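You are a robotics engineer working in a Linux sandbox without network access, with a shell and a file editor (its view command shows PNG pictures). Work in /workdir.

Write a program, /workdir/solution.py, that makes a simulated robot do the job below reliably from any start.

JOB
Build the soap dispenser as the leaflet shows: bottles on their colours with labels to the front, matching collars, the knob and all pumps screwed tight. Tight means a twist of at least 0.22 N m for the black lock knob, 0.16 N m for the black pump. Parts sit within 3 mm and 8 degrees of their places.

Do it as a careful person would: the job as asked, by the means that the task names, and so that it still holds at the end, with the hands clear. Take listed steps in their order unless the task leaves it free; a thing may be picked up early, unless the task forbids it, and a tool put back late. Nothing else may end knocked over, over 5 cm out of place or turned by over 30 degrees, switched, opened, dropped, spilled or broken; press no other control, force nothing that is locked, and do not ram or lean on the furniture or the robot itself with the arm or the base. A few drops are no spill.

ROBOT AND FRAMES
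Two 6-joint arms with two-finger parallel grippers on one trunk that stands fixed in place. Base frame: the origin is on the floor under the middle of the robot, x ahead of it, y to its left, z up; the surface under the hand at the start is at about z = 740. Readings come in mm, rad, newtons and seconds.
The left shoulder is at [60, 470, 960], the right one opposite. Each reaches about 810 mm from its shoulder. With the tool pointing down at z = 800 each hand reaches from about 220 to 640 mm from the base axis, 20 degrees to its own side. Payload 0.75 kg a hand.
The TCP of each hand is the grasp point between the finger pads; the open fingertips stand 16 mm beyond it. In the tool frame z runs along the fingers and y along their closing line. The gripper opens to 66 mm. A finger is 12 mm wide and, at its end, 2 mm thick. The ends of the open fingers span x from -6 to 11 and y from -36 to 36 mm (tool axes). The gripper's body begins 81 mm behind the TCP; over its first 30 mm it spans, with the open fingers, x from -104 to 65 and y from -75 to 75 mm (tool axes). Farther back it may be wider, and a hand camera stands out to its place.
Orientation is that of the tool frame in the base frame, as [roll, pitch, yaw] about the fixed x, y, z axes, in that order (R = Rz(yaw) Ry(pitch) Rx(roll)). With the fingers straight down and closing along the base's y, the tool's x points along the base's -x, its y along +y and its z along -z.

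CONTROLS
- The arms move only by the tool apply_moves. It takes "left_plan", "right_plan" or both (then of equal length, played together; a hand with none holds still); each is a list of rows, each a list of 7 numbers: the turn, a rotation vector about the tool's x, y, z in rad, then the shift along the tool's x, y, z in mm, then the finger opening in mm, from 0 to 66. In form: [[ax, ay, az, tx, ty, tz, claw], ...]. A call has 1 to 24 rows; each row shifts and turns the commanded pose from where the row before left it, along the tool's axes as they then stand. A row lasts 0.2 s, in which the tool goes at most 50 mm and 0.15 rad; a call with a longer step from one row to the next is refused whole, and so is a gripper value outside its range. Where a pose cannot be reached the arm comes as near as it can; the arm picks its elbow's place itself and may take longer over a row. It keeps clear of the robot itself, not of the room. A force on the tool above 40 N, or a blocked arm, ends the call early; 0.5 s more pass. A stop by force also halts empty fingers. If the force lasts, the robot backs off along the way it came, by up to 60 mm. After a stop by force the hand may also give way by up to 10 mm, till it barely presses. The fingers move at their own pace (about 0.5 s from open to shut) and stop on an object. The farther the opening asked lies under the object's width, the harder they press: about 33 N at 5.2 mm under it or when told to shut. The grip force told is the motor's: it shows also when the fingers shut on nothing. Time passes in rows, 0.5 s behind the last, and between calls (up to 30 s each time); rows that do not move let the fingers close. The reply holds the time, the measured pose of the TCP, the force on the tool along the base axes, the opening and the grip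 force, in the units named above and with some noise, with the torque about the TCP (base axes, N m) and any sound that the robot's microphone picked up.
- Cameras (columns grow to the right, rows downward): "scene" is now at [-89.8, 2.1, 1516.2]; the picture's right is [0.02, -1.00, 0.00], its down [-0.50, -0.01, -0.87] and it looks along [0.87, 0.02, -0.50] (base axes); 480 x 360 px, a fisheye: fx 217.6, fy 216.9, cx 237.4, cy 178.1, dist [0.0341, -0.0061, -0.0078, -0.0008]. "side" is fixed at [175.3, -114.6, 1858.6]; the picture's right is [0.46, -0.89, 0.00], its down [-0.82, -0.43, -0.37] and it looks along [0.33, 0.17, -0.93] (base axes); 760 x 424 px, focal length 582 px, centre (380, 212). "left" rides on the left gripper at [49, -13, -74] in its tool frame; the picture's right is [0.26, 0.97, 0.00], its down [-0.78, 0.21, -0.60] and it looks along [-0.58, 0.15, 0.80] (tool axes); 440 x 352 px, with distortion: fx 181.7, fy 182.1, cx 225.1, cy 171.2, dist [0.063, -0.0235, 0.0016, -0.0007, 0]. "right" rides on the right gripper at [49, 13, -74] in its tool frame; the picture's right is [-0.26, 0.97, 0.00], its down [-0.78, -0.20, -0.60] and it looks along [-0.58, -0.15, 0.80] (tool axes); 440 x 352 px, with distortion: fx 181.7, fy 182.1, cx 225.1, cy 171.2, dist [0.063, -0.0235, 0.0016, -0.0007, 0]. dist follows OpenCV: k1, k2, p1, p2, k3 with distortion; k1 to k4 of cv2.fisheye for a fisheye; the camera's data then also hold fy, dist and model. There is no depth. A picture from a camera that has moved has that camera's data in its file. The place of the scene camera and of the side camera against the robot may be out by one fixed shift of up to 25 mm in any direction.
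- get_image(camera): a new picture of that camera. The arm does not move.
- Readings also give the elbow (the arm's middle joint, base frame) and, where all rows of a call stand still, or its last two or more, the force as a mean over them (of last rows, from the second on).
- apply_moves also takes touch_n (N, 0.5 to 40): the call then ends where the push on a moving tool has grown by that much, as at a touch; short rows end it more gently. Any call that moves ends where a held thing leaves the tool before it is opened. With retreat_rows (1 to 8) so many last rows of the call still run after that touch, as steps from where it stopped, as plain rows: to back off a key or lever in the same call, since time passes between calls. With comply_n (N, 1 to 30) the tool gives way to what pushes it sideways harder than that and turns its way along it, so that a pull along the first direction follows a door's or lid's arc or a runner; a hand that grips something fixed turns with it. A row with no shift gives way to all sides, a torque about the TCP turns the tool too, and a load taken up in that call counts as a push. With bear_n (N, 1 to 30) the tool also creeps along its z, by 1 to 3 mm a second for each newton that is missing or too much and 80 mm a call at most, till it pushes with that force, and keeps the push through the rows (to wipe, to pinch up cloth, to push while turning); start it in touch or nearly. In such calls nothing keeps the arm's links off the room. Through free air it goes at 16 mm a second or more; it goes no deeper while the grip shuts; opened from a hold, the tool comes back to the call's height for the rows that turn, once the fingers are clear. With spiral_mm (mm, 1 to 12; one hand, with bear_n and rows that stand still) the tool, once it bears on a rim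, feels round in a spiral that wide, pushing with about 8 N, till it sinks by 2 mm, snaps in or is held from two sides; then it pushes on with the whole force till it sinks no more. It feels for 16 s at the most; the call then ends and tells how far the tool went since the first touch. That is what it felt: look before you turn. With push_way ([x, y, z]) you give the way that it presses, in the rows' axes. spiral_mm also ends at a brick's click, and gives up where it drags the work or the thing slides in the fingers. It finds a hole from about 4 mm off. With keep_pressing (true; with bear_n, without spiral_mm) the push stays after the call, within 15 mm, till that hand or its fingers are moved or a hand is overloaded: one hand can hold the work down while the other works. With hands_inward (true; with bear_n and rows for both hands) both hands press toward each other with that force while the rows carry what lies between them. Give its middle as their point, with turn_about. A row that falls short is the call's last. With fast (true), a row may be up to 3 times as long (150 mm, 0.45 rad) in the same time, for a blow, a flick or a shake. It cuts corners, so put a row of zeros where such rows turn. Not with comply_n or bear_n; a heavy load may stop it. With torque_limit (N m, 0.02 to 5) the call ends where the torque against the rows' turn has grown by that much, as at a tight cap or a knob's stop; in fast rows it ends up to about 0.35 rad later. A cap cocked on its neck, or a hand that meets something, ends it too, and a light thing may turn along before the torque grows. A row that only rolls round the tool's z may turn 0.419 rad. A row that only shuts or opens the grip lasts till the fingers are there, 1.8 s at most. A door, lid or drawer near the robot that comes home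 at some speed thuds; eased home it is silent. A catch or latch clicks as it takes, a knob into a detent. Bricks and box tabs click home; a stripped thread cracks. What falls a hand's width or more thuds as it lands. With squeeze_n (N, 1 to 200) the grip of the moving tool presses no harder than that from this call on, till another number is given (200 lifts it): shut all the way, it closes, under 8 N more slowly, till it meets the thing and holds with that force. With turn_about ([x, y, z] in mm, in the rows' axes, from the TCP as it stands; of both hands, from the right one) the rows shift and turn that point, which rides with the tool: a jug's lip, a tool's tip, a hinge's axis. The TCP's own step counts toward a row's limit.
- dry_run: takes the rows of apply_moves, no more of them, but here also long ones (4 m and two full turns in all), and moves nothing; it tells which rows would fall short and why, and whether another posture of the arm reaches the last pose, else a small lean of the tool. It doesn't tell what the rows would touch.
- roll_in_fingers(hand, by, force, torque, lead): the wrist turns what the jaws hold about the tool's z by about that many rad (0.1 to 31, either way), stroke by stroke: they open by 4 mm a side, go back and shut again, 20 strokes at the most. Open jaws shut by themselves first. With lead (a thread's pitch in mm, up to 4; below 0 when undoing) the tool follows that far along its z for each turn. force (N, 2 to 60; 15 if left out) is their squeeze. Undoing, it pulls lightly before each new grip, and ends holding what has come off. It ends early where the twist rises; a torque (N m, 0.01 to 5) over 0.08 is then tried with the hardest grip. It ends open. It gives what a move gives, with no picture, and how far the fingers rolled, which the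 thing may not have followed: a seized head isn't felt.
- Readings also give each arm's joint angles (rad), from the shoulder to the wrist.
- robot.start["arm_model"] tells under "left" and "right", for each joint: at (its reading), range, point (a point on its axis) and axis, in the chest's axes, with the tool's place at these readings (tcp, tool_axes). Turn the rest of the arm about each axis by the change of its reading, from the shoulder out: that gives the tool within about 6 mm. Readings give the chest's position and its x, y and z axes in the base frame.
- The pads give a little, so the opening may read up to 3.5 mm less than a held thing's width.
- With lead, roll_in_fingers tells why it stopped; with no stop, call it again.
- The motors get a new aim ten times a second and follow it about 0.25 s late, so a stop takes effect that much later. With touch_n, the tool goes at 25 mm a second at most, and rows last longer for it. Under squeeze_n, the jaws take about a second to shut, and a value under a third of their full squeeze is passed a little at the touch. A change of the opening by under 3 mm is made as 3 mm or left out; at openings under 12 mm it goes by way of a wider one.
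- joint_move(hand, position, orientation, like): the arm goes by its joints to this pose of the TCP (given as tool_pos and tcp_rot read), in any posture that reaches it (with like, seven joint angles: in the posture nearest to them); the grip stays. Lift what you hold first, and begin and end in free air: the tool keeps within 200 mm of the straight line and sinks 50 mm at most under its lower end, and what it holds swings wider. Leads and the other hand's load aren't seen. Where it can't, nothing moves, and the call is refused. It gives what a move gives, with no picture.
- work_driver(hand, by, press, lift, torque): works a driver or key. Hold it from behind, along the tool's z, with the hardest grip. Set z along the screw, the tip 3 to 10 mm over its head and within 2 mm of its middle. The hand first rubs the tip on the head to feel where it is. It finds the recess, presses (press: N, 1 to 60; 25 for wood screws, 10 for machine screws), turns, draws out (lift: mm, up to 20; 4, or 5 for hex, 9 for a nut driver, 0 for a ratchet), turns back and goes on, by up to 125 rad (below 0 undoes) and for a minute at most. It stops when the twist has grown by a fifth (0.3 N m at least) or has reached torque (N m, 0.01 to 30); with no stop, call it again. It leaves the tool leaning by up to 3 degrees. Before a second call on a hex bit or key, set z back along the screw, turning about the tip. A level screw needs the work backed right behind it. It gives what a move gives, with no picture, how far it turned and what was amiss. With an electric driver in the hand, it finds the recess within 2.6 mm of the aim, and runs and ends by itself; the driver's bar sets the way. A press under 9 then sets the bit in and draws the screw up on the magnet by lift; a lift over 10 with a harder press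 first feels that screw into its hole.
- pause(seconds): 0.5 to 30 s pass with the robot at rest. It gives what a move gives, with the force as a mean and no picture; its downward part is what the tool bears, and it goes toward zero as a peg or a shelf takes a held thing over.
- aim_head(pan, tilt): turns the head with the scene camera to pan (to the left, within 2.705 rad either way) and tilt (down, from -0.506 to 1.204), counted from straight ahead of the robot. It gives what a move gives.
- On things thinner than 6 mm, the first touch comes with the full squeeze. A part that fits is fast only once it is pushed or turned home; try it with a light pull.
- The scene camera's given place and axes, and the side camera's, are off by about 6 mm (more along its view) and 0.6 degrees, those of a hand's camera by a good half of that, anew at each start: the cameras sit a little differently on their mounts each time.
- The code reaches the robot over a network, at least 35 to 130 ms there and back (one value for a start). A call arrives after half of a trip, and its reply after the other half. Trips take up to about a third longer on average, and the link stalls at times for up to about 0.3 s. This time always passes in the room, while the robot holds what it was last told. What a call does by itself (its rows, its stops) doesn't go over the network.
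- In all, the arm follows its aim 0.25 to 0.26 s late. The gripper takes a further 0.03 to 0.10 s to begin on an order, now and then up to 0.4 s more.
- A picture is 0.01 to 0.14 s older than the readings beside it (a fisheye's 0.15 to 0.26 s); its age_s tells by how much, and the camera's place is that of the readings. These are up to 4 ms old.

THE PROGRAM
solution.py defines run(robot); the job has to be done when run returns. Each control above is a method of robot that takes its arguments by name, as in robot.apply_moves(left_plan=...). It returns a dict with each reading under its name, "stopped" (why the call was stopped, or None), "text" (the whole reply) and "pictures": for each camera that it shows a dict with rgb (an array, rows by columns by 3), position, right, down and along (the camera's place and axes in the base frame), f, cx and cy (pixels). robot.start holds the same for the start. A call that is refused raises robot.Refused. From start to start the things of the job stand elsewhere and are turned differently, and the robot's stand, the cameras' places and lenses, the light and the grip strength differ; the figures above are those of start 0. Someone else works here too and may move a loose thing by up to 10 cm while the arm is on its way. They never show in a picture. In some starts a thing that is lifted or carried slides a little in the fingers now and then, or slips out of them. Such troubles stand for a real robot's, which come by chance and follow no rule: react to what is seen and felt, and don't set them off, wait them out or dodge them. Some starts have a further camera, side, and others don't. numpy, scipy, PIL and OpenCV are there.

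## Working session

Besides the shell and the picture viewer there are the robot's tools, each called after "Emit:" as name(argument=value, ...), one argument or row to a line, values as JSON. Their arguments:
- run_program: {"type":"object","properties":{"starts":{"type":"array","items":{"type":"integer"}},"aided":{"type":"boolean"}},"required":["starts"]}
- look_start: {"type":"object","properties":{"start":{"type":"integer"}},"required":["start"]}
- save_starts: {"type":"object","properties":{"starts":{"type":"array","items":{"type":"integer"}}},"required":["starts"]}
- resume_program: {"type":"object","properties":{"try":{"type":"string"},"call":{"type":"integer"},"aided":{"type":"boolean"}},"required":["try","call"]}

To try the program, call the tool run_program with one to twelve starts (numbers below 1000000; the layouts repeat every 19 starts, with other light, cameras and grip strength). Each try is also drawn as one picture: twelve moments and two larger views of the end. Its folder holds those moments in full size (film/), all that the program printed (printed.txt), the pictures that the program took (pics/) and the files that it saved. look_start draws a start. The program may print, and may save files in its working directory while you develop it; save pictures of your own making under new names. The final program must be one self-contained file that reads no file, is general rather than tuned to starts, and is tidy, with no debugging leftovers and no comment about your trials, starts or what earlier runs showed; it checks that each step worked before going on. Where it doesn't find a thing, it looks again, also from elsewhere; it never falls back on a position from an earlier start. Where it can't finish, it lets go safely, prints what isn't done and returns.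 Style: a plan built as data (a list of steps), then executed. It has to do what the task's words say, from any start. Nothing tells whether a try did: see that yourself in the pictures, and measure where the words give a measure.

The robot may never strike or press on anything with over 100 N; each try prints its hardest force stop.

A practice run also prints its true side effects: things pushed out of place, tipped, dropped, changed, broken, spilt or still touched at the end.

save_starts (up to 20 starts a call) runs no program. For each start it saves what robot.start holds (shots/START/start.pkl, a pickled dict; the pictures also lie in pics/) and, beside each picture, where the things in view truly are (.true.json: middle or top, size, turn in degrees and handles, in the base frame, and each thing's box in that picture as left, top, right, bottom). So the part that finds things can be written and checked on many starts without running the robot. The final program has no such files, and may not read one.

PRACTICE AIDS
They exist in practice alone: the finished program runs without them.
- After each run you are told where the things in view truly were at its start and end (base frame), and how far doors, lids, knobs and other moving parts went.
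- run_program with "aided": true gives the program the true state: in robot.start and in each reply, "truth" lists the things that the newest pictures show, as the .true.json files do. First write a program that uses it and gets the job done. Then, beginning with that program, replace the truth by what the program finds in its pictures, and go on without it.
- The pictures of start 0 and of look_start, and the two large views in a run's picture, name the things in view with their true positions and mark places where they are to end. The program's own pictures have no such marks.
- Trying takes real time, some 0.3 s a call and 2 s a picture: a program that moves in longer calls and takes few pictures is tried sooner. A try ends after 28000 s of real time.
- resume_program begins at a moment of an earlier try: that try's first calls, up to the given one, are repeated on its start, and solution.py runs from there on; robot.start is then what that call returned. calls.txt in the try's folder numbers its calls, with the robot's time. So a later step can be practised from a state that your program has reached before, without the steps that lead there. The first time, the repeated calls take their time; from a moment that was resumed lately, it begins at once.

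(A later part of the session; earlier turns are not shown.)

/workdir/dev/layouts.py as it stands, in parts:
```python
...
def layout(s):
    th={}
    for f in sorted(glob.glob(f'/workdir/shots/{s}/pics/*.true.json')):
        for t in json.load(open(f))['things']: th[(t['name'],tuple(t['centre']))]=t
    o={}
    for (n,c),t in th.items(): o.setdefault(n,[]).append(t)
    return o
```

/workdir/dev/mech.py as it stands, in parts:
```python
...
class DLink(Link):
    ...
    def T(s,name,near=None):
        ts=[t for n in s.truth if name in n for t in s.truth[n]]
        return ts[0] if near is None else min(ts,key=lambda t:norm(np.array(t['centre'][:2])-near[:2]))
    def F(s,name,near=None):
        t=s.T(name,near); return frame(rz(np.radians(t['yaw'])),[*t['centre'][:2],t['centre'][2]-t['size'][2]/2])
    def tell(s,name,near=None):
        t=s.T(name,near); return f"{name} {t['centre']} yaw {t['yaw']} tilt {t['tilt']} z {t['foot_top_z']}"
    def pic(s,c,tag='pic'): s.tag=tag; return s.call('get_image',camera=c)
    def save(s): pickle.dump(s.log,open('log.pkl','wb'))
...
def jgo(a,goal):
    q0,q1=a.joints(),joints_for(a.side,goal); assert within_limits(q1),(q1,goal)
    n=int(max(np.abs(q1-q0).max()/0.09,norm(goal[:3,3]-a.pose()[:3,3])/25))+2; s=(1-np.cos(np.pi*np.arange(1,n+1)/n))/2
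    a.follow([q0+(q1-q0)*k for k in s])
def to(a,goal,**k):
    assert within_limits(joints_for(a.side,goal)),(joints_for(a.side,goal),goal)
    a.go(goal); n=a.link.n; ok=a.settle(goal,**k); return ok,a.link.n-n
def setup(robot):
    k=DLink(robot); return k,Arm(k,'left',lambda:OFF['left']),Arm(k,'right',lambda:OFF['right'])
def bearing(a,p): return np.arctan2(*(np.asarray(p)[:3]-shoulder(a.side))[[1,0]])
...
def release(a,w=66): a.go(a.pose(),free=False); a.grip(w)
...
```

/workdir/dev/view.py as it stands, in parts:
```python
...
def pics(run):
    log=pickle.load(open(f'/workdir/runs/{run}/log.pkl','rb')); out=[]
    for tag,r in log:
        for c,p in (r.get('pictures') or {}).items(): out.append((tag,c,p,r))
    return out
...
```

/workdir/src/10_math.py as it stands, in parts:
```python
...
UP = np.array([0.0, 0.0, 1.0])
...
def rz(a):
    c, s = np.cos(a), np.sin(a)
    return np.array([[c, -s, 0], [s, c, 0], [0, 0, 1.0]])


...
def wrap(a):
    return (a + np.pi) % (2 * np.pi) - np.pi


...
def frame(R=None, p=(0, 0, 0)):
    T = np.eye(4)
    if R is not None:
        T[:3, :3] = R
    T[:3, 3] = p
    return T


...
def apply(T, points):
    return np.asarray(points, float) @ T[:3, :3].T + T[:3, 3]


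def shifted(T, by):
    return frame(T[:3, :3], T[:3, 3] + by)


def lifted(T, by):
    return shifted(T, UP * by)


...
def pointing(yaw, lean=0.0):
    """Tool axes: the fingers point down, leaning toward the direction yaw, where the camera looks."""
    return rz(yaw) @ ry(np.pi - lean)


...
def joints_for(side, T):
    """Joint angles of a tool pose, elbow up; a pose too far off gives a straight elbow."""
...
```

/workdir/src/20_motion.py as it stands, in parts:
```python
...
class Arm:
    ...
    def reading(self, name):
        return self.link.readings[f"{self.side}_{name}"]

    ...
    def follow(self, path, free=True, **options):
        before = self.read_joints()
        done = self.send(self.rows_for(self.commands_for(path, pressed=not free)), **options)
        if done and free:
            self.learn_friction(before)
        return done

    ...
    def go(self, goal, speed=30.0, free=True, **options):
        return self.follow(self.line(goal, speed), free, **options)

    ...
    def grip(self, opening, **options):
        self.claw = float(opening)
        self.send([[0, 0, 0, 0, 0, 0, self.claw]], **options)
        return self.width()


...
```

View /tmp/m.png

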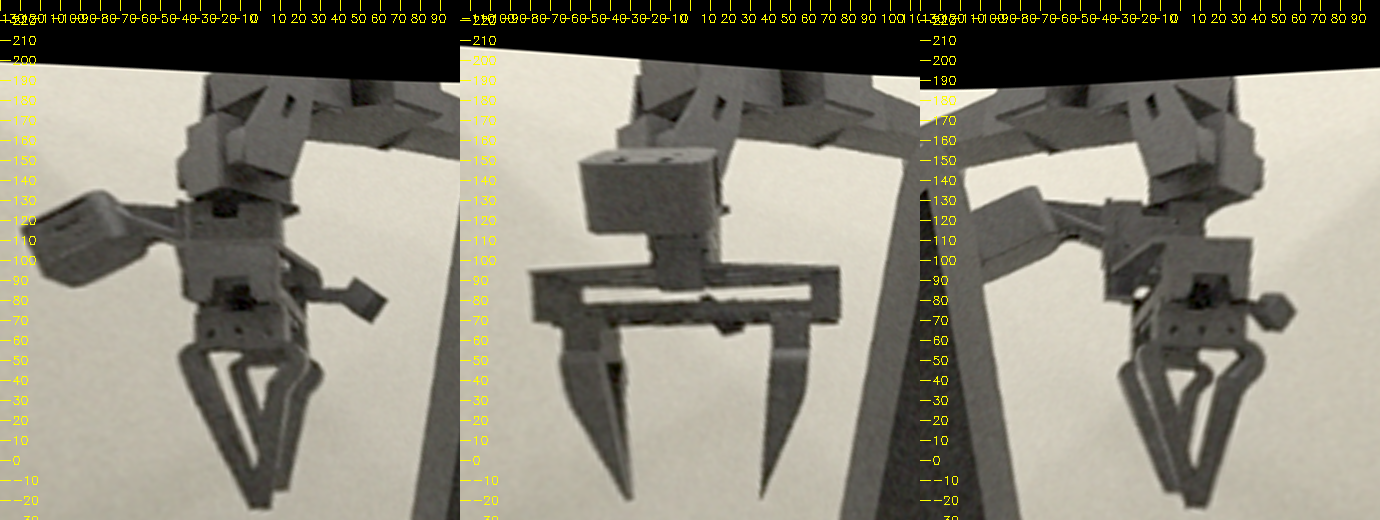

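```bash
cd /workdir; cat > dev/m9.py <<'E'
def crank(k,a,D,angle,lean,touch):
    t=k.T('black pump',D); z=t['foot_top_z'][1]-44; sp=np.radians(t['yaw']-90); R=pointing(bearing(a,D),lean)
    pose=lambda th:frame(R,np.array([D[0]+31*np.cos(th),D[1]+31*np.sin(th),z+27+(th-sp)*3/6.283])-R[:,2]*16)
    a.grip(0); th=sp+1.3; jgo(a,lifted(pose(th),30)); to(a,pose(th),within=2); end=sp+0.55-angle; t0=k.readings['t']
    while th>end+0.05:
        nxt=max(end,th-2.1); ths=np.linspace(th,nxt,8)[1:]
        ok=a.follow([joints_for(a.side,pose(x)) for x in ths],free=False,**touch); p=apply(a.pose(),[0,0,16])-D
        got=nxt+wrap(np.arctan2(p[1],p[0])-nxt)
        print('  finger',round(np.degrees(got-sp)),'lag',round(np.degrees(got-nxt)),'r',round(np.hypot(*p[:2]),1),'z',round(p[2]+D[2]-z,1),'F',a.reading('wrist_force'),k.tell('black pump',D)[11:],k.tell('stand')[:30],round(k.readings['t']-t0))
        th=nxt if ok else got
    a.go(lifted(a.pose(),30),free=False)
def run(robot):
    k,L,R=setup(robot); a=R; a.claw=0
    try:
        k.pic('scene'); k.pic('side')
        release(a,50); a.go(lifted(a.pose(),52)); D=k.F('blue shower')[:3,3]+[0,0,127]; k.pic('side'); k.pic('right'); print(k.tell('black pump',D))
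        crank(k,a,D,np.radians(594-50),0.3,dict(touch_n=14)); k.pic('right','cranked')
        a.grip(50); near=np.array([411,-348.]); t=k.T('black pump',near)
        C=np.array([411,-348,848.])+rz(np.radians(t['yaw']))@[0,8.5,0]; g=frame(pointing(np.radians(t['yaw']+90),0.0),C+UP*20); jgo(a,lifted(g,70)); print(to(a,g)); a.grip(0); a.go(lifted(g,150),15)
        D=k.F('green cond')[:3,3]+[0,0,127]; g=frame(pointing(0.3),D+UP*(94+20+12)); jgo(a,shifted(g,[-70,-70,20])); a.go(g)
        g=shifted(g,[0,0,-100]); print(to(a,g)); print(k.tell('black pump',D),'calls',k.n)
        release(a,50); print('let go',k.tell('black pump',D)); a.go(lifted(a.pose(),48)); print('let go',k.tell('black pump',D)); k.pic('right')
        crank(k,a,D,np.radians(731-50),0.4,{}); k.pic('right','cranked')
    finally: k.save()
E
cat src/10_math.py src/20_motion.py dev/mech.py dev/m9.py > solution.py
```

```text
(no output)
```

Emit:
resume_program(
  try="020_start4",
  call=467,
  aided=true,
)

```text
start 4: the program ran to its end; ended at 2559 s after 844 calls; force stops 2, the hardest at 57 N; side effects: none; picture: runs/023_start4/film.png
truly, at the start (base frame, mm): dispenser stand middle [407.0, -18.0, 804.0], turned -85.0 degrees; orange shampoo bottle middle [326.0, 457.0, 803.0], turned -117.0 degrees; green conditioner bottle middle [448.0, 218.0, 803.0], turned -73.0 degrees; blue shower gel bottle middle [528.0, 333.0, 803.0], turned 129.0 degrees; lock plate middle [212.0, -8.0, 756.0], turned -87.0 degrees; orange collar middle [233.0, 296.0, 744.0], turned -79.0 degrees; green collar middle [377.0, 307.0, 744.0], turned -64.0 degrees; blue collar middle [274.0, 221.0, 744.0], turned -116.0 degrees; black lock knob middle [300.0, -201.0, 749.0], turned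 -97.0 degrees; black pump middle [411.0, -274.0, 823.0], turned -100.0 degrees; black pump middle [411.0, -348.0, 823.0], turned -84.0 degrees; black pump middle [411.0, -421.0, 823.0], turned -76.0 degrees; oak plate rest middle [190.0, -9.0, 747.0], turned -87.0 degrees; leaflet middle [619.0, -77.0, 873.0], turned -87.0 degrees; oak pump rack middle [420.0, -347.0, 794.0], turned -90.0 degrees
truly, at the end (base frame, mm): dispenser stand middle [354.0, -13.0, 804.0], turned -98.0 degrees; orange shampoo bottle middle [350.0, 73.0, 813.0], turned -98.0 degrees; green conditioner bottle middle [338.0, -11.0, 813.0], turned -98.0 degrees; blue shower gel bottle middle [325.0, -94.0, 813.0], turned -98.0 degrees; lock plate middle [359.0, -13.0, 852.0], turned -99.0 degrees; orange collar middle [350.0, 73.0, 859.0], turned -102.0 degrees; green collar middle [338.0, -11.0, 859.0], turned 180.0 degrees; blue collar middle [324.0, -94.0, 859.0], turned 141.0 degrees; black lock knob middle [393.0, -19.0, 863.0], turned -119.0 degrees; black pump middle [318.0, -100.0, 843.0], turned -46.0 degrees; black pump middle [419.0, -346.0, 823.0], turned -91.0 degrees; black pump middle [422.0, -421.0, 823.0], turned -74.0 degrees; oak plate rest middle [190.0, -10.0, 747.0], turned -87.0 degrees; leaflet middle [619.0, -77.0, 873.0], turned -87.0 degrees; oak pump rack middle [429.0, -347.0, 794.0], turned -90.0 degrees
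 40.2 z 34.2 F [4.1, 5.9, 3.1] [327.0, -106.0, 853.0] yaw 14.0 tilt 15 z [779.0, 926.0] stand [354.0, -13.0, 804.0] ya 1921
   >> stopped in row 1 (right hand): the force on the tool changed by as much as was asked; the commanded pose now lies on the row's line, as far along as the tool got
  finger -300 lag 119 r 41.8 z 33.3 F [0.3, -0.3, -0.8] [329.0, -105.0, 853.0] yaw 24.0 tilt 16 z [779.0, 926.0] stand [354.0, -13.0, 804.0] ya 1923
   >> stopped in row 1 (right hand): the force on the tool changed by as much as was asked; the commanded pose now lies on the row's line, as far along as the tool got
  finger -304 lag 117 r 41.8 z 33.0 F [3.8, 4.7, 2.4] [330.0, -104.0, 852.0] yaw 32.0 tilt 15 z [778.0, 927.0] stand [354.0, -13.0, 804.0] ya 1925
  finger -314 lag 110 r 38.7 z 34.2 F [6.3, 6.7, -0.9] [332.0, -99.0, 844.0] yaw 56.0 tilt 0 z [775.0, 913.0] stand [354.0, -13.0, 804.0] ya 1930
  finger -610 lag -98 r 36.0 z 37.6 F [6.5, 6.6, 1.5] [322.0, -104.0, 843.0] yaw -17.0 tilt 0 z [774.0, 913.0] stand [354.0, -13.0, 804.0] ya 1933
   >> stopped in row 5 (right hand): the force on the tool passed its limit at 57 N (the readings are from after the stop); the commanded pose is now the measured one
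   >> stopped in row 6 (right hand): the force on the tool passed its limit at 48 N (the readings are from after the stop); the commanded pose is now the measured one
(False, 1)
(True, 4)
black pump [318.0, -100.0, 843.0] yaw -46.0 tilt 0 z [774.0, 912.0] calls 828
let go black pump [318.0, -100.0, 843.0] yaw -46.0 tilt 0 z [774.0, 912.0]
let go black pump [318.0, -100.0, 843.0] yaw -46.0 tilt 0 z [774.0, 912.0]
  finger -47 lag -1 r 30.3 z 26.3 F [-2.9, -5.9, 0.0] [318.0, -100.0, 843.0] yaw -46.0 tilt 0 z [774.0, 912.0] stand [354.0, -13.0, 804.0] ya 2
  finger -169 lag -3 r 31.1 z 25.9 F [-3.5, -5.9, 0.6] [318.0, -100.0, 843.0] yaw -46.0 tilt 0 z [774.0, 912.0] stand [354.0, -13.0, 804.0] ya 4
  finger -283 lag 4 r 31.3 z 26.5 F [4.9, 7.0, -0.5] [318.0, -100.0, 843.0] yaw -46.0 tilt 0 z [774.0, 912.0] stand [354.0, -13.0, 804.0] ya 6
  finger -407 lag 0 r 30.2 z 23.1 F [-3.6, -6.3, -0.3] [318.0, -100.0, 843.0] yaw -46.0 tilt 0 z [774.0, 912.0] stand [354.0, -13.0, 804.0] ya 8
  finger -531 lag -4 r 32.6 z 22.7 F [-4.8, -7.3, -0.3] [318.0, -100.0, 843.0] yaw -46.0 tilt 0 z [774.0, 912.0] stand [354.0, -13.0, 804.0] ya 10
  finger -644 lag 3 r 31.3 z 24.4 F [5.2, 6.9, -0.5] [318.0, -100.0, 843.0] yaw -46.0 tilt 0 z [774.0, 912.0] stand [354.0, -13.0, 804.0] ya 12
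```

```bash
cd /workdir; head -12 runs/$(ls runs | tail -1)/printed.txt | cut -c1-200
```

```text
black pump [373.0, -107.0, 843.0] yaw 149.0 tilt 0 z [774.0, 912.0]
   >> stopped in row 1 (right hand): the force on the tool changed by as much as was asked; the commanded pose now lies on the row's line, as far along as the tool got
  finger 74 lag 120 r 31.0 z 27.9 F [2.4, 2.4, 3.6] [338.0, -122.0, 852.0] yaw -29.0 tilt 15 z [778.0, 927.0] stand [364.0, -29.0, 804.0] ya 1
   >> stopped in row 2 (right hand): the force on the tool changed by as much as was asked; the commanded pose now lies on the row's line, as far along as the tool got
  finger 74 lag 120 r 31.0 z 27.9 F [-0.3, -2.3, 0.9] [338.0, -122.0, 852.0] yaw -29.0 tilt 15 z [778.0, 927.0] stand [364.0, -29.0, 804.0] ya 3
   >> stopped in row 2 (right hand): the force on the tool changed by as much as was asked; the commanded pose now lies on the row's line, as far along as the tool got
  finger 73 lag 120 r 31.0 z 28.0 F [0.3, -1.0, 3.4] [338.0, -122.0, 853.0] yaw -29.0 tilt 16 z [778.0, 927.0] stand [364.0, -29.0, 804.0] ya 5
   >> stopped in row 2 (right hand): the force on the tool changed by as much as was asked; the commanded pose now lies on the row's line, as far along as the tool got
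  finger 73 lag 120 r 30.9 z 28.2 F [0.0, -1.7, 1.6] [338.0, -122.0, 853.0] yaw -29.0 tilt 16 z [778.0, 927.0] stand [364.0, -29.0, 804.0] ya 7
   >> stopped in row 2 (right hand): the force on the tool changed by as much as was asked; the commanded pose now lies on the row's line, as far along as the tool got
  finger 73 lag 120 r 31.0 z 28.2 F [-0.8, -2.2, 0.2] [338.0, -122.0, 853.0] yaw -29.0 tilt 16 z [778.0, 927.0] stand [364.0, -29.0, 804.0] ya 9
   >> stopped in row 2 (right hand): the force on the tool changed by as much as was asked; the commanded pose now lies on the row's line, as far along as the tool got
```

```bash
cd /workdir; ls; ls dev src; cat src/10_math.py; cat src/20_motion.py
```

```text
dev
pics
runs
shots
solution.py
src
start0
dev:
ba.py
c1.py
c2.py
cam.py
e1.py
e2.py
e3.py
e4.py
e5.py
explib.py
fitkin.py
geo4.py
kin.py
layouts.py
m1.py
m2.py
m3.py
m4.py
m5.py
m6.py
m7.py
m8.py
m9.py
mech.py
view.py

src:
10_math.py
20_motion.py
import re

import cv2
import numpy as np
from scipy.spatial.transform import Rotation

# ---------------------------------------------------------------- geometry

UP = np.array([0.0, 0.0, 1.0])
SIDE = {"left": -1, "right": 1}
UPPER_ARM, FOREARM, HAND = np.array([60.0, 0.0, 300.0]), 300.0, 199.7
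JOINT_LOW = np.array([-2.9, -1.7, 0.33, -2.3, 0.22, -2.92])
JOINT_HIGH = np.array([2.9, 1.16, 2.90, 2.3, 2.10, 2.92])


class Trouble(Exception):
    """A step did not come off as planned."""


def rx(a):
    c, s = np.cos(a), np.sin(a)
    return np.array([[1.0, 0, 0], [0, c, -s], [0, s, c]])


def ry(a):
    c, s = np.cos(a), np.sin(a)
    return np.array([[c, 0, s], [0, 1.0, 0], [-s, 0, c]])


def rz(a):
    c, s = np.cos(a), np.sin(a)
    return np.array([[c, -s, 0], [s, c, 0], [0, 0, 1.0]])


def turned(vector):
    return cv2.Rodrigues(np.asarray(vector, float))[0]


def turn_of(R):
    return Rotation.from_matrix(R).as_rotvec()


def wrap(a):
    return (a + np.pi) % (2 * np.pi) - np.pi


def norm(v):
    return np.linalg.norm(v, axis=-1)


def unit(v):
    v = np.asarray(v, float)
    return v / (norm(v)[..., None] + 1e-12)


def frame(R=None, p=(0, 0, 0)):
    T = np.eye(4)
    if R is not None:
        T[:3, :3] = R
    T[:3, 3] = p
    return T


def inverse(T):
    return frame(T[:3, :3].T, -T[:3, :3].T @ T[:3, 3])


def apply(T, points):
    return np.asarray(points, float) @ T[:3, :3].T + T[:3, 3]


def shifted(T, by):
    return frame(T[:3, :3], T[:3, 3] + by)


def lifted(T, by):
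    return shifted(T, UP * by)


def nudge(v):
    """The frame of a small turn v[:3] and shift v[3:]."""
    return frame(turned(v[:3]), v[3:])


def between(A, B, share):
    R = A[:3, :3] @ turned(share * turn_of(A[:3, :3].T @ B[:3, :3]))
    return frame(R, A[:3, 3] + share * (B[:3, 3] - A[:3, 3]))


def heading(T):
    return np.arctan2(T[1, 0], T[0, 0])


def pointing(yaw, lean=0.0):
    """Tool axes: the fingers point down, leaning toward the direction yaw, where the camera looks."""
    return rz(yaw) @ ry(np.pi - lean)


def shoulder(side):
    return np.array([60.0, -470.0 * SIDE[side], 960.0])


def arm_frames(side, q):
    """The elbow, the tool's frame, and the axis of each joint with a point on it."""
    s, base = SIDE[side], shoulder(side)
    R1 = rz(s * q[0])
    R2 = R1 @ ry(q[1])
    elbow = base + R2 @ UPPER_ARM
    R3 = R2 @ ry(q[2])
    wrist = elbow + FOREARM * R3[:, 2]
    R4 = R3 @ rz(s * q[3])
    R6 = R4 @ ry(q[4]) @ rz(s * q[5])
    axes = np.array([s * UP, R1[:, 1], R1[:, 1], s * R3[:, 2], R4[:, 1], s * R6[:, 2]])
    return frame(R6, wrist + HAND * R6[:, 2]), axes, np.array([base, base, elbow, wrist, wrist, wrist])


def forward(side, q):
    return arm_frames(side, q)[0]


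def joints_for(side, T):
    """Joint angles of a tool pose, elbow up; a pose too far off gives a straight elbow."""
    s = SIDE[side]
    w = T[:3, 3] - HAND * T[:3, 2] - shoulder(side)
    bearing, radius = np.arctan2(w[1], w[0]), np.hypot(w[0], w[1])
    upper, crank = norm(UPPER_ARM), np.arctan2(UPPER_ARM[0], UPPER_ARM[2])
    bend = np.arccos(np.clip((w @ w - upper ** 2 - FOREARM ** 2) / (2 * upper * FOREARM), -1, 1))
    lift = np.arctan2(radius, w[2]) - np.arctan2(FOREARM * np.sin(bend), upper + FOREARM * np.cos(bend))
    M = (rz(bearing) @ ry(lift + bend)).T @ T[:3, :3]
    return np.array([s * bearing, lift - crank, bend + crank, s * np.arctan2(M[1, 2], M[0, 2]),
                     np.arccos(np.clip(M[2, 2], -1, 1)), s * np.arctan2(M[2, 1], -M[2, 0])])


def within_limits(q):
    return bool(np.all(q > JOINT_LOW) and np.all(q < JOINT_HIGH))


# ---------------------------------------------------------------- motion

FRICTION = np.array([3.0, 12.0, 8.0, 3.0, 3.0, 2.5]) * 1e-3
DEAD_BAND = np.array([0.7, 0.9, 1.1, 2.0, 1.6, 2.0]) * 1e-3
OPEN = 66.0


class Link:
    """The robot's controls, keeping the newest readings."""

    def __init__(self, robot):
        self.robot, self.readings = robot, robot.start

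    def call(self, control, **arguments):
        reply = getattr(self.robot, control)(**arguments)
        if "left_tool_pos" in reply:
            self.readings = reply
        return reply


class Arm:
    """One arm. Poses are true ones: the readings, corrected by the joint offsets that the pictures give."""

    def __init__(self, link, side, offsets):
        self.link, self.side, self.offsets = link, side, offsets
        self.command = self.read_pose()
        self.slide = np.array([-FRICTION, FRICTION])
        self.claw = OPEN

    def reading(self, name):
        return self.link.readings[f"{self.side}_{name}"]

    def read_pose(self):
        return frame(Rotation.from_euler("xyz", self.reading("tcp_rot")).as_matrix(), self.reading("tool_pos"))

    def read_joints(self):
        return joints_for(self.side, self.read_pose())

    def joints(self):
        return self.read_joints() + self.offsets()

    def pose(self):
        return forward(self.side, self.joints())

    def width(self):
        return self.reading("grip_width")

    def lead(self):
        """How far the command of each joint is ahead of the joint."""
        return joints_for(self.side, self.command) - self.read_joints()

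    def commands_for(self, path, pressed=False):
        """Commanded poses that take the joints along path, each led by its friction in the way it goes."""
        anchor, lead, commands = self.joints(), self.lead(), []
        if pressed:
            lead = np.clip(lead, *self.slide)
        for q in path:
            going = np.abs(q - anchor) > DEAD_BAND
            lead = np.where(going, np.where(q > anchor, self.slide[1], self.slide[0]), lead)
            anchor = np.where(going, q, anchor)
            aim = anchor + lead - self.offsets()
            aim[2] = max(aim[2], 0.27)
            commands.append(forward(self.side, aim))
        return commands

    def rows_for(self, commands):
        rows, last = [], self.command
        for goal in commands:
            step = inverse(last) @ goal
            count = int(max(norm(step[:3, 3]) / 48, norm(turn_of(step[:3, :3])) / 0.145)) + 1
            start = last
            for k in range(count):
                pose = between(start, goal, (k + 1) / count)
                step = inverse(last) @ pose
                rows.append([*turn_of(step[:3, :3]).tolist(), *step[:3, 3].tolist(), self.claw])
                last = pose
        return rows

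    def account(self, rows, reply, guided=False):
        """Keeps track of the commanded pose after a call."""
        if reply["stopped"] or guided or "out of reach" in reply["text"]:
            self.command = self.read_pose()
            return False
        for row in rows:
            self.command = self.command @ nudge(np.array(row[:6]))
        return True

    def send(self, rows, **options):
        """Runs rows; tells whether all of them ran."""
        guided = "bear_n" in options or "comply_n" in options
        for k in range(0, len(rows), 24):
            reply = self.link.call("apply_moves", **{f"{self.side}_plan": rows[k:k + 24]}, **options)
            if not self.account(rows[k:k + 24], reply, guided):
                return False
        return True

    def learn_friction(self, before):
        """After a move in free air: notes the lead at which each joint slid, or did not yet."""
        moved, lead = self.read_joints() - before, self.lead()
        for j in range(6):
            low, high = self.slide[:, j]
            if abs(moved[j]) > 0.06:
                change = 0.6 * (lead[j] - (high if moved[j] > 0 else low))
                low, high = low + change, high + change
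            elif moved[j] > 2 * DEAD_BAND[j]:
                low, high = low + 0.4 * (lead[j] - high), lead[j]
            elif moved[j] < -2 * DEAD_BAND[j]:
                low, high = lead[j], high + 0.4 * (lead[j] - low)
            low, high = min(low, lead[j]), max(high, lead[j])
            spare = (high - low) - np.clip(high - low, 0.6 * FRICTION[j], 4 * FRICTION[j])
            if lead[j] > (low + high) / 2:
                low += spare
            else:
                high -= spare
            self.slide[:, j] = low, high

    def follow(self, path, free=True, **options):
        before = self.read_joints()
        done = self.send(self.rows_for(self.commands_for(path, pressed=not free)), **options)
        if done and free:
            self.learn_friction(before)
        return done

    def line(self, goal, speed=30.0, start=None):
        """Joint path of a straight move, eased at both ends; speed in mm a row."""
        start = self.pose() if start is None else start
        step = inverse(start) @ goal
        size = max(norm(step[:3, 3]) / speed, norm(turn_of(step[:3, :3])) / min(0.11, speed / 200))
        count = int(np.ceil(1.3 * size)) + (size > 0.25)
        shares = np.arange(1, max(count, 1) + 1) / max(count, 1)
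        shares = 0.4 * shares + 0.3 * (1 - np.cos(np.pi * shares))
        return [joints_for(self.side, between(start, goal, share)) for share in shares]

    def go(self, goal, speed=30.0, free=True, **options):
        return self.follow(self.line(goal, speed), free, **options)

    def miss(self, goal, point=(0, 0, 0)):
        """Distance of a point of the tool, and angle of the tool, from a goal."""
        pose = self.pose()
        return apply(goal, point) - apply(pose, point), norm(turn_of(pose[:3, :3].T @ goal[:3, :3]))

    def settle(self, goal, within=0.8, angle=0.008, point=(0, 0, 0), tries=8):
        """Small corrections in free air until a point of the tool is at its goal."""
        for _ in range(tries):
            off, turn = self.miss(goal, point)
            if norm(off * [1, 1, 0.5]) < within and turn < angle:
                return True
            if not self.go(goal, 12.0):
                return False
        return False

    def grip(self, opening, **options):
        self.claw = float(opening)
        self.send([[0, 0, 0, 0, 0, 0, self.claw]], **options)
        return self.width()


def move_both(arms, goals, speed):
    """Straight moves of both arms in one call."""
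    starts = [arm.pose() for arm in arms]
    count = int(max(norm(goal[:3, 3] - start[:3, 3]) for start, goal in zip(starts, goals)) / speed) + 1
    plans = []
    for arm, start, goal in zip(arms, starts, goals):
        shift = goal[:3, 3] - start[:3, 3]
        plans.append(arm.rows_for([shifted(arm.command, shift * (k + 1) / count) for k in range(count)]))
    reply = arms[0].link.call("apply_moves", **{f"{arm.side}_plan": rows for arm, rows in zip(arms, plans)})
    return all([arm.account(rows, reply) for arm, rows in zip(arms, plans)])
```

```bash
cd /workdir; cat dev/mech.py; cat dev/view.py; cat dev/cam.py; cat dev/layouts.py; ls runs
```

```text
import pickle
np.set_printoptions(precision=1, suppress=True, linewidth=200)
OFF={'left':np.radians([1.89,-0.12,0.34,-3.76,-0.91,-1.99]),'right':np.radians([1.12,-0.26,0.24,-1.67,-1.12,-1.09])}
class DLink(Link):
    def __init__(s,robot):
        super().__init__(robot); s.log=[]; s.truth={}; s.tag='pic'; s.n=0; s.take(robot.start)
    def take(s,r):
        new={}
        for t in r.get('truth') or []: new.setdefault(t['name'],[]).append(t)
        s.truth.update(new)
    def call(s,c,**a):
        last=s.readings; r=super().call(c,**a); s.take(r); s.n+=1
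        s.log.append((s.tag,dict(r,_args=a,_last={k:v for k,v in last.items() if k not in('pictures','text','arm_model','truth')})))
        extra=[l for l in r['text'].split('\n') if not l.startswith(('left_','right_','t:','chest','head','left joints','right joints','taken','stops so far'))]
        if extra: print('   >>',' | '.join(extra)[:420])
        return r
    def T(s,name,near=None):
        ts=[t for n in s.truth if name in n for t in s.truth[n]]
        return ts[0] if near is None else min(ts,key=lambda t:norm(np.array(t['centre'][:2])-near[:2]))
    def F(s,name,near=None):
        t=s.T(name,near); return frame(rz(np.radians(t['yaw'])),[*t['centre'][:2],t['centre'][2]-t['size'][2]/2])
    def tell(s,name,near=None):
        t=s.T(name,near); return f"{name} {t['centre']} yaw {t['yaw']} tilt {t['tilt']} z {t['foot_top_z']}"
    def pic(s,c,tag='pic'): s.tag=tag; return s.call('get_image',camera=c)
    def save(s): pickle.dump(s.log,open('log.pkl','wb'))
def st(a,tag=''): print(tag,'#%d'%a.link.n,a.pose()[:3,3],'F',a.reading('wrist_force'),'Mz',a.reading('moment')[2],'w',a.width())
def jgo(a,goal):
    q0,q1=a.joints(),joints_for(a.side,goal); assert within_limits(q1),(q1,goal)
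    n=int(max(np.abs(q1-q0).max()/0.09,norm(goal[:3,3]-a.pose()[:3,3])/25))+2; s=(1-np.cos(np.pi*np.arange(1,n+1)/n))/2
    a.follow([q0+(q1-q0)*k for k in s])
def to(a,goal,**k):
    assert within_limits(joints_for(a.side,goal)),(joints_for(a.side,goal),goal)
    a.go(goal); n=a.link.n; ok=a.settle(goal,**k); return ok,a.link.n-n
def setup(robot):
    k=DLink(robot); return k,Arm(k,'left',lambda:OFF['left']),Arm(k,'right',lambda:OFF['right'])
def bearing(a,p): return np.arctan2(*(np.asarray(p)[:3]-shoulder(a.side))[[1,0]])
def home(a): jgo(a,frame(pointing(0),[300,-330*SIDE[a.side],1030]))
def align(k,a,name,D,h,n=3,near=None,off=(0,0,0)):
    for i in range(n):
        B=k.F(name,near); e=D[:3,3]+UP*h-apply(B,off)
        dy=wrap(heading(D)-heading(B)) if 'bottle' in name or 'plate' in name or 'gel' in name or 'sham' in name or 'cond' in name else 0
        print('  align',k.tell(name,near),'err',e,np.degrees(dy))
        if norm(e[:2])<1 and abs(dy)<0.02: break
        P=apply(B,off); goal=frame(p=P+e)@frame(rz(dy))@frame(p=-P)@a.pose(); to(a,goal)
def back(a,d=50): p=a.pose(); a.go(shifted(p,-d*p[:3,2]))
def release(a,w=66): a.go(a.pose(),free=False); a.grip(w)
def wiggle(a,g,press,amp,n=2):
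    path=[]
    for i in range(n*8):
        t=i*np.pi/4; path.append(joints_for(a.side,shifted(g,[amp*np.cos(t),amp*np.sin(t),-press])))
    a.follow(path,free=False)
import pickle,sys,cv2,numpy as np
def pics(run):
    log=pickle.load(open(f'/workdir/runs/{run}/log.pkl','rb')); out=[]
    for tag,r in log:
        for c,p in (r.get('pictures') or {}).items(): out.append((tag,c,p,r))
    return out
def sheet(ims,cols,path='/tmp/m.png',labels=None,scale=1):
    h=max(i.shape[0] for i in ims);w=max(i.shape[1] for i in ims);o=[]
    for k,i in enumerate(ims):
        c=np.zeros((h,w,3),np.uint8);c[:i.shape[0],:i.shape[1]]=i if i.ndim==3 else i[...,None]
        if scale!=1:c=cv2.resize(c,None,fx=scale,fy=scale,interpolation=cv2.INTER_CUBIC if scale>1 else cv2.INTER_AREA)
        if labels: cv2.putText(c,str(labels[k]),(4,16),0,0.5,(255,255,0),1,cv2.LINE_AA)
        o.append(c)
    while len(o)%cols:o.append(np.zeros_like(o[0]))
    cv2.imwrite(path,np.vstack([np.hstack(o[i:i+cols]) for i in range(0,len(o),cols)])[...,::-1])
if __name__=='__main__':
    P=pics(sys.argv[1]); idx=eval(sys.argv[2]); cols=int(sys.argv[3]); sc=float(sys.argv[4]) if len(sys.argv)>4 else 1
    print(len(P))
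    idx=[i for i in idx if i<len(P)]
    sheet([P[i][2]['rgb'] for i in idx],cols,labels=[f'{i} {P[i][0]}' for i in idx],scale=sc)
import numpy as np, cv2
def camR(p): return np.array([p['right'],p['down'],p['along']]).T
def orth(R):
    u,_,v=np.linalg.svd(R); return u@v
def proj(p,Xc):
    Xc=np.asarray(Xc,float); z=np.maximum(Xc[...,2],1e-3); x=Xc[...,0]/z; y=Xc[...,1]/z; d=p.get('dist'); fy=p.get('fy',p['f'])
    if d is not None and p.get('model')=='fisheye':
        r=np.hypot(x,y)+1e-12; t=np.arctan(r); k=t*(1+d[0]*t**2+d[1]*t**4+d[2]*t**6+d[3]*t**8)/r; x,y=x*k,y*k
    elif d is not None:
        r2=np.minimum(x*x+y*y,3.0); k=1+d[0]*r2+d[1]*r2**2+d[4]*r2**3
        x,y=x*k+2*d[2]*x*y+d[3]*(r2+2*x*x),y*k+d[2]*(r2+2*y*y)+2*d[3]*x*y
    return np.stack([x*p['f']+p['cx'],y*fy+p['cy']],-1)
def rays(p,uv):
    uv=np.asarray(uv,float).reshape(-1,1,2); K=np.array([[p['f'],0,p['cx']],[0,p.get('fy',p['f']),p['cy']],[0,0,1.]]); d=p.get('dist')
    if d is not None and p.get('model')=='fisheye': n=cv2.fisheye.undistortPoints(uv,K,np.array(d))
    else: n=cv2.undistortPointsIter(uv,K,None if d is None else np.array(d,float),None,None,(3,30,1e-8))
    n=np.c_[n.reshape(-1,2),np.ones(len(uv))]; return n/np.linalg.norm(n,axis=1,keepdims=True)
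import json,glob,numpy as np
def layout(s):
    th={}
    for f in sorted(glob.glob(f'/workdir/shots/{s}/pics/*.true.json')):
        for t in json.load(open(f))['things']: th[(t['name'],tuple(t['centre']))]=t
    o={}
    for (n,c),t in th.items(): o.setdefault(n,[]).append(t)
    return o
002_start10
003_start4
004_start4
005_start4
006_start4
007_start4
009_start4
010_start4
011_start4
012_start4
013_start4
014_start4
015_start4
016_start4
017_start4
018_start0
018_start1
018_start12
018_start17
018_start3
018_start6
019_start4
020_start4
021_start4
022_start4
023_start4
```

View /workdir/start0/pics/000_scene.png

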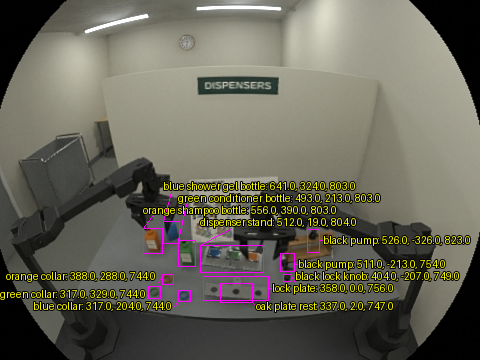

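```bash
cd /workdir/dev; python3 - <<'E'
from view import *
for r in ['018_start0','022_start4','019_start4','020_start4','021_start4']:
    P=pics(r); print(r,len(P),[(i,t,c) for i,(t,c,p,_) in enumerate(P)])
E
python3 view.py 018_start0 "range(12)" 3 0.9; cat c1.py; python3 -c "
from layouts import *
import pprint
pprint.pprint(layout(0),width=250,compact=True)"
```

```text
018_start0 8 [(0, 'home', 'scene'), (1, 'stand', 'left'), (2, 'bottle', 'left'), (3, 'collar', 'left'), (4, 'rack', 'right'), (5, 'knob', 'right'), (6, 'plate', 'right'), (7, 'stand', 'right')]
022_start4 12 [(0, 'wide', 'scene'), (1, 'hand', 'left'), (2, 'hand', 'side'), (3, 'hand', 'left'), (4, 'hand', 'side'), (5, 'hand', 'left'), (6, 'hand', 'side'), (7, 'hand', 'left'), (8, 'w', 'left'), (9, 'w', 'left'), (10, 'w', 'left'), (11, 'w', 'left')]
019_start4 5 [(0, 'pic', 'scene'), (1, 'pic', 'side'), (2, 'pic', 'right'), (3, 'pic', 'right'), (4, 'pic', 'right')]
020_start4 22 [(0, 'pic', 'scene'), (1, 'pic', 'side'), (2, 'pic', 'side'), (3, 'pre', 'left'), (4, 'over', 'left'), (5, 'near', 'left'), (6, 'done', 'left'), (7, 'pre', 'left'), (8, 'over', 'left'), (9, 'near', 'left'), (10, 'done', 'left'), (11, 'pre', 'left'), (12, 'over', 'left'), (13, 'near', 'left'), (14, 'done', 'left'), (15, 'above', 'right'), (16, 'pre', 'right'), (17, 'held', 'right'), (18, 'over', 'right'), (19, 'pic', 'side'), (20, 'near', 'right'), (21, 'down', 'right')]
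021_start4 8 [(0, 'pic', 'scene'), (1, 'pic', 'side'), (2, 'pic', 'right'), (3, 'pic', 'right'), (4, 'over', 'right'), (5, 'near', 'right'), (6, 'pic', 'right'), (7, 'pic', 'right')]
8
def run(robot):
    OFF['left']*=0; OFF['right']*=0
    k,L,R=setup(robot)
    def look(a,p,tag,h=190,yaws=(0,0.4,-0.4,0.8,-0.8)):
        b=bearing(a,p)
        for lean in(0,0.2,0.4,0.6):
            for d in yaws:
                g=frame(pointing(b+d,lean)); g[:3,3]=np.array(p)-g[:3,2]*h+rz(b+d)@[-35,0,0]; q=joints_for(a.side,g)
                if within_limits(q) and q[2]>0.6 and g[2,3]>925 and g[0,3]<520:
                    jgo(a,g); k.pic(a.side,tag); return
    try:
        k.call('aim_head',pan=0,tilt=0.9)
        home(L); home(R); k.pic('scene','home')
        c=lambda n:np.array([*k.T(n)['centre'][:2],770.])
        look(L,c('stand'),'stand',220); look(L,c('green cond'),'bottle',220); look(L,c('orange collar'),'collar'); home(L)
        look(R,c('pump rack')+[0,0,80],'rack',150); look(R,c('knob'),'knob');look(R,c('lock plate')+[30,0,0],'plate'); look(R,c('stand'),'stand',220)
    finally: k.save()
{'black lock knob': [{'box': [474, 340, 490, 357], 'centre': [404.0, -207.0, 749.0], 'foot_top_z': [740.0, 758.0], 'name': 'black lock knob', 'size': [28.0, 28.0, 18.0], 'tilt': 0, 'yaw': -93.0}],
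 'black pump': [{'box': [485, 265, 519, 337], 'centre': [511.0, -213.0, 754.0], 'foot_top_z': [731.0, 776.0], 'name': 'black pump', 'size': [33.0, 50.0, 138.0], 'tilt': 90, 'yaw': -90.0},
                {'box': [567, 291, 599, 318], 'centre': [526.0, -326.0, 823.0], 'foot_top_z': [754.0, 892.0], 'name': 'black pump', 'size': [33.0, 50.0, 138.0], 'tilt': 0, 'yaw': -76.0},
                {'box': [614, 298, 662, 365], 'centre': [557.0, -442.0, 758.0], 'foot_top_z': [736.0, 781.0], 'name': 'black pump', 'size': [33.0, 50.0, 138.0], 'tilt': 90, 'yaw': -105.0}],
 'blue collar': [{'box': [259, 279, 280, 300], 'centre': [317.0, 204.0, 744.0], 'foot_top_z': [740.0, 749.0], 'name': 'blue collar', 'size': [40.0, 40.0, 9.0], 'tilt': 0, 'yaw': 24.0}],
 'blue shower gel bottle': [{'box': [281, 99, 314, 147], 'centre': [641.0, 324.0, 803.0], 'foot_top_z': [740.0, 867.0], 'name': 'blue shower gel bottle', 'size': [52.0, 52.0, 127.0], 'tilt': 0, 'yaw': 127.0}],
 'dispenser stand': [{'box': [331, 191, 470, 305], 'centre': [512.0, 19.0, 804.0], 'foot_top_z': [740.0, 868.0], 'name': 'dispenser stand', 'size': [260.0, 110.0, 128.0], 'tilt': 0, 'yaw': 83.0}],
 'green collar': [{'box': [205, 250, 226, 271], 'centre': [317.0, 329.0, 744.0], 'foot_top_z': [740.0, 749.0], 'name': 'green collar', 'size': [40.0, 40.0, 9.0], 'tilt': 0, 'yaw': -71.0}],
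 'green conditioner bottle': [{'box': [288, 179, 327, 228], 'centre': [493.0, 213.0, 803.0], 'foot_top_z': [740.0, 867.0], 'name': 'green conditioner bottle', 'size': [52.0, 52.0, 127.0], 'tilt': 0, 'yaw': -87.0}],
 'lock plate': [{'box': [305, 283, 385, 318], 'centre': [358.0, 0.0, 756.0], 'foot_top_z': [754.0, 758.0], 'name': 'lock plate', 'size': [240.0, 97.0, 4.0], 'tilt': 0, 'yaw': -94.0}],
 'oak plate rest': [{'centre': [337.0, 2.0, 747.0], 'foot_top_z': [740.0, 754.0], 'name': 'oak plate rest', 'size': [120.0, 70.0, 14.0], 'tilt': 0, 'yaw': -94.0}],
 'orange collar': [{'box': [242, 230, 263, 250], 'centre': [388.0, 288.0, 744.0], 'foot_top_z': [740.0, 749.0], 'name': 'orange collar', 'size': [40.0, 40.0, 9.0], 'tilt': 0, 'yaw': -49.0}],
 'orange shampoo bottle': [{'box': [230, 124, 270, 167], 'centre': [556.0, 390.0, 803.0], 'foot_top_z': [740.0, 867.0], 'name': 'orange shampoo bottle', 'size': [52.0, 52.0, 127.0], 'tilt': 0, 'yaw': -86.0}]}
```

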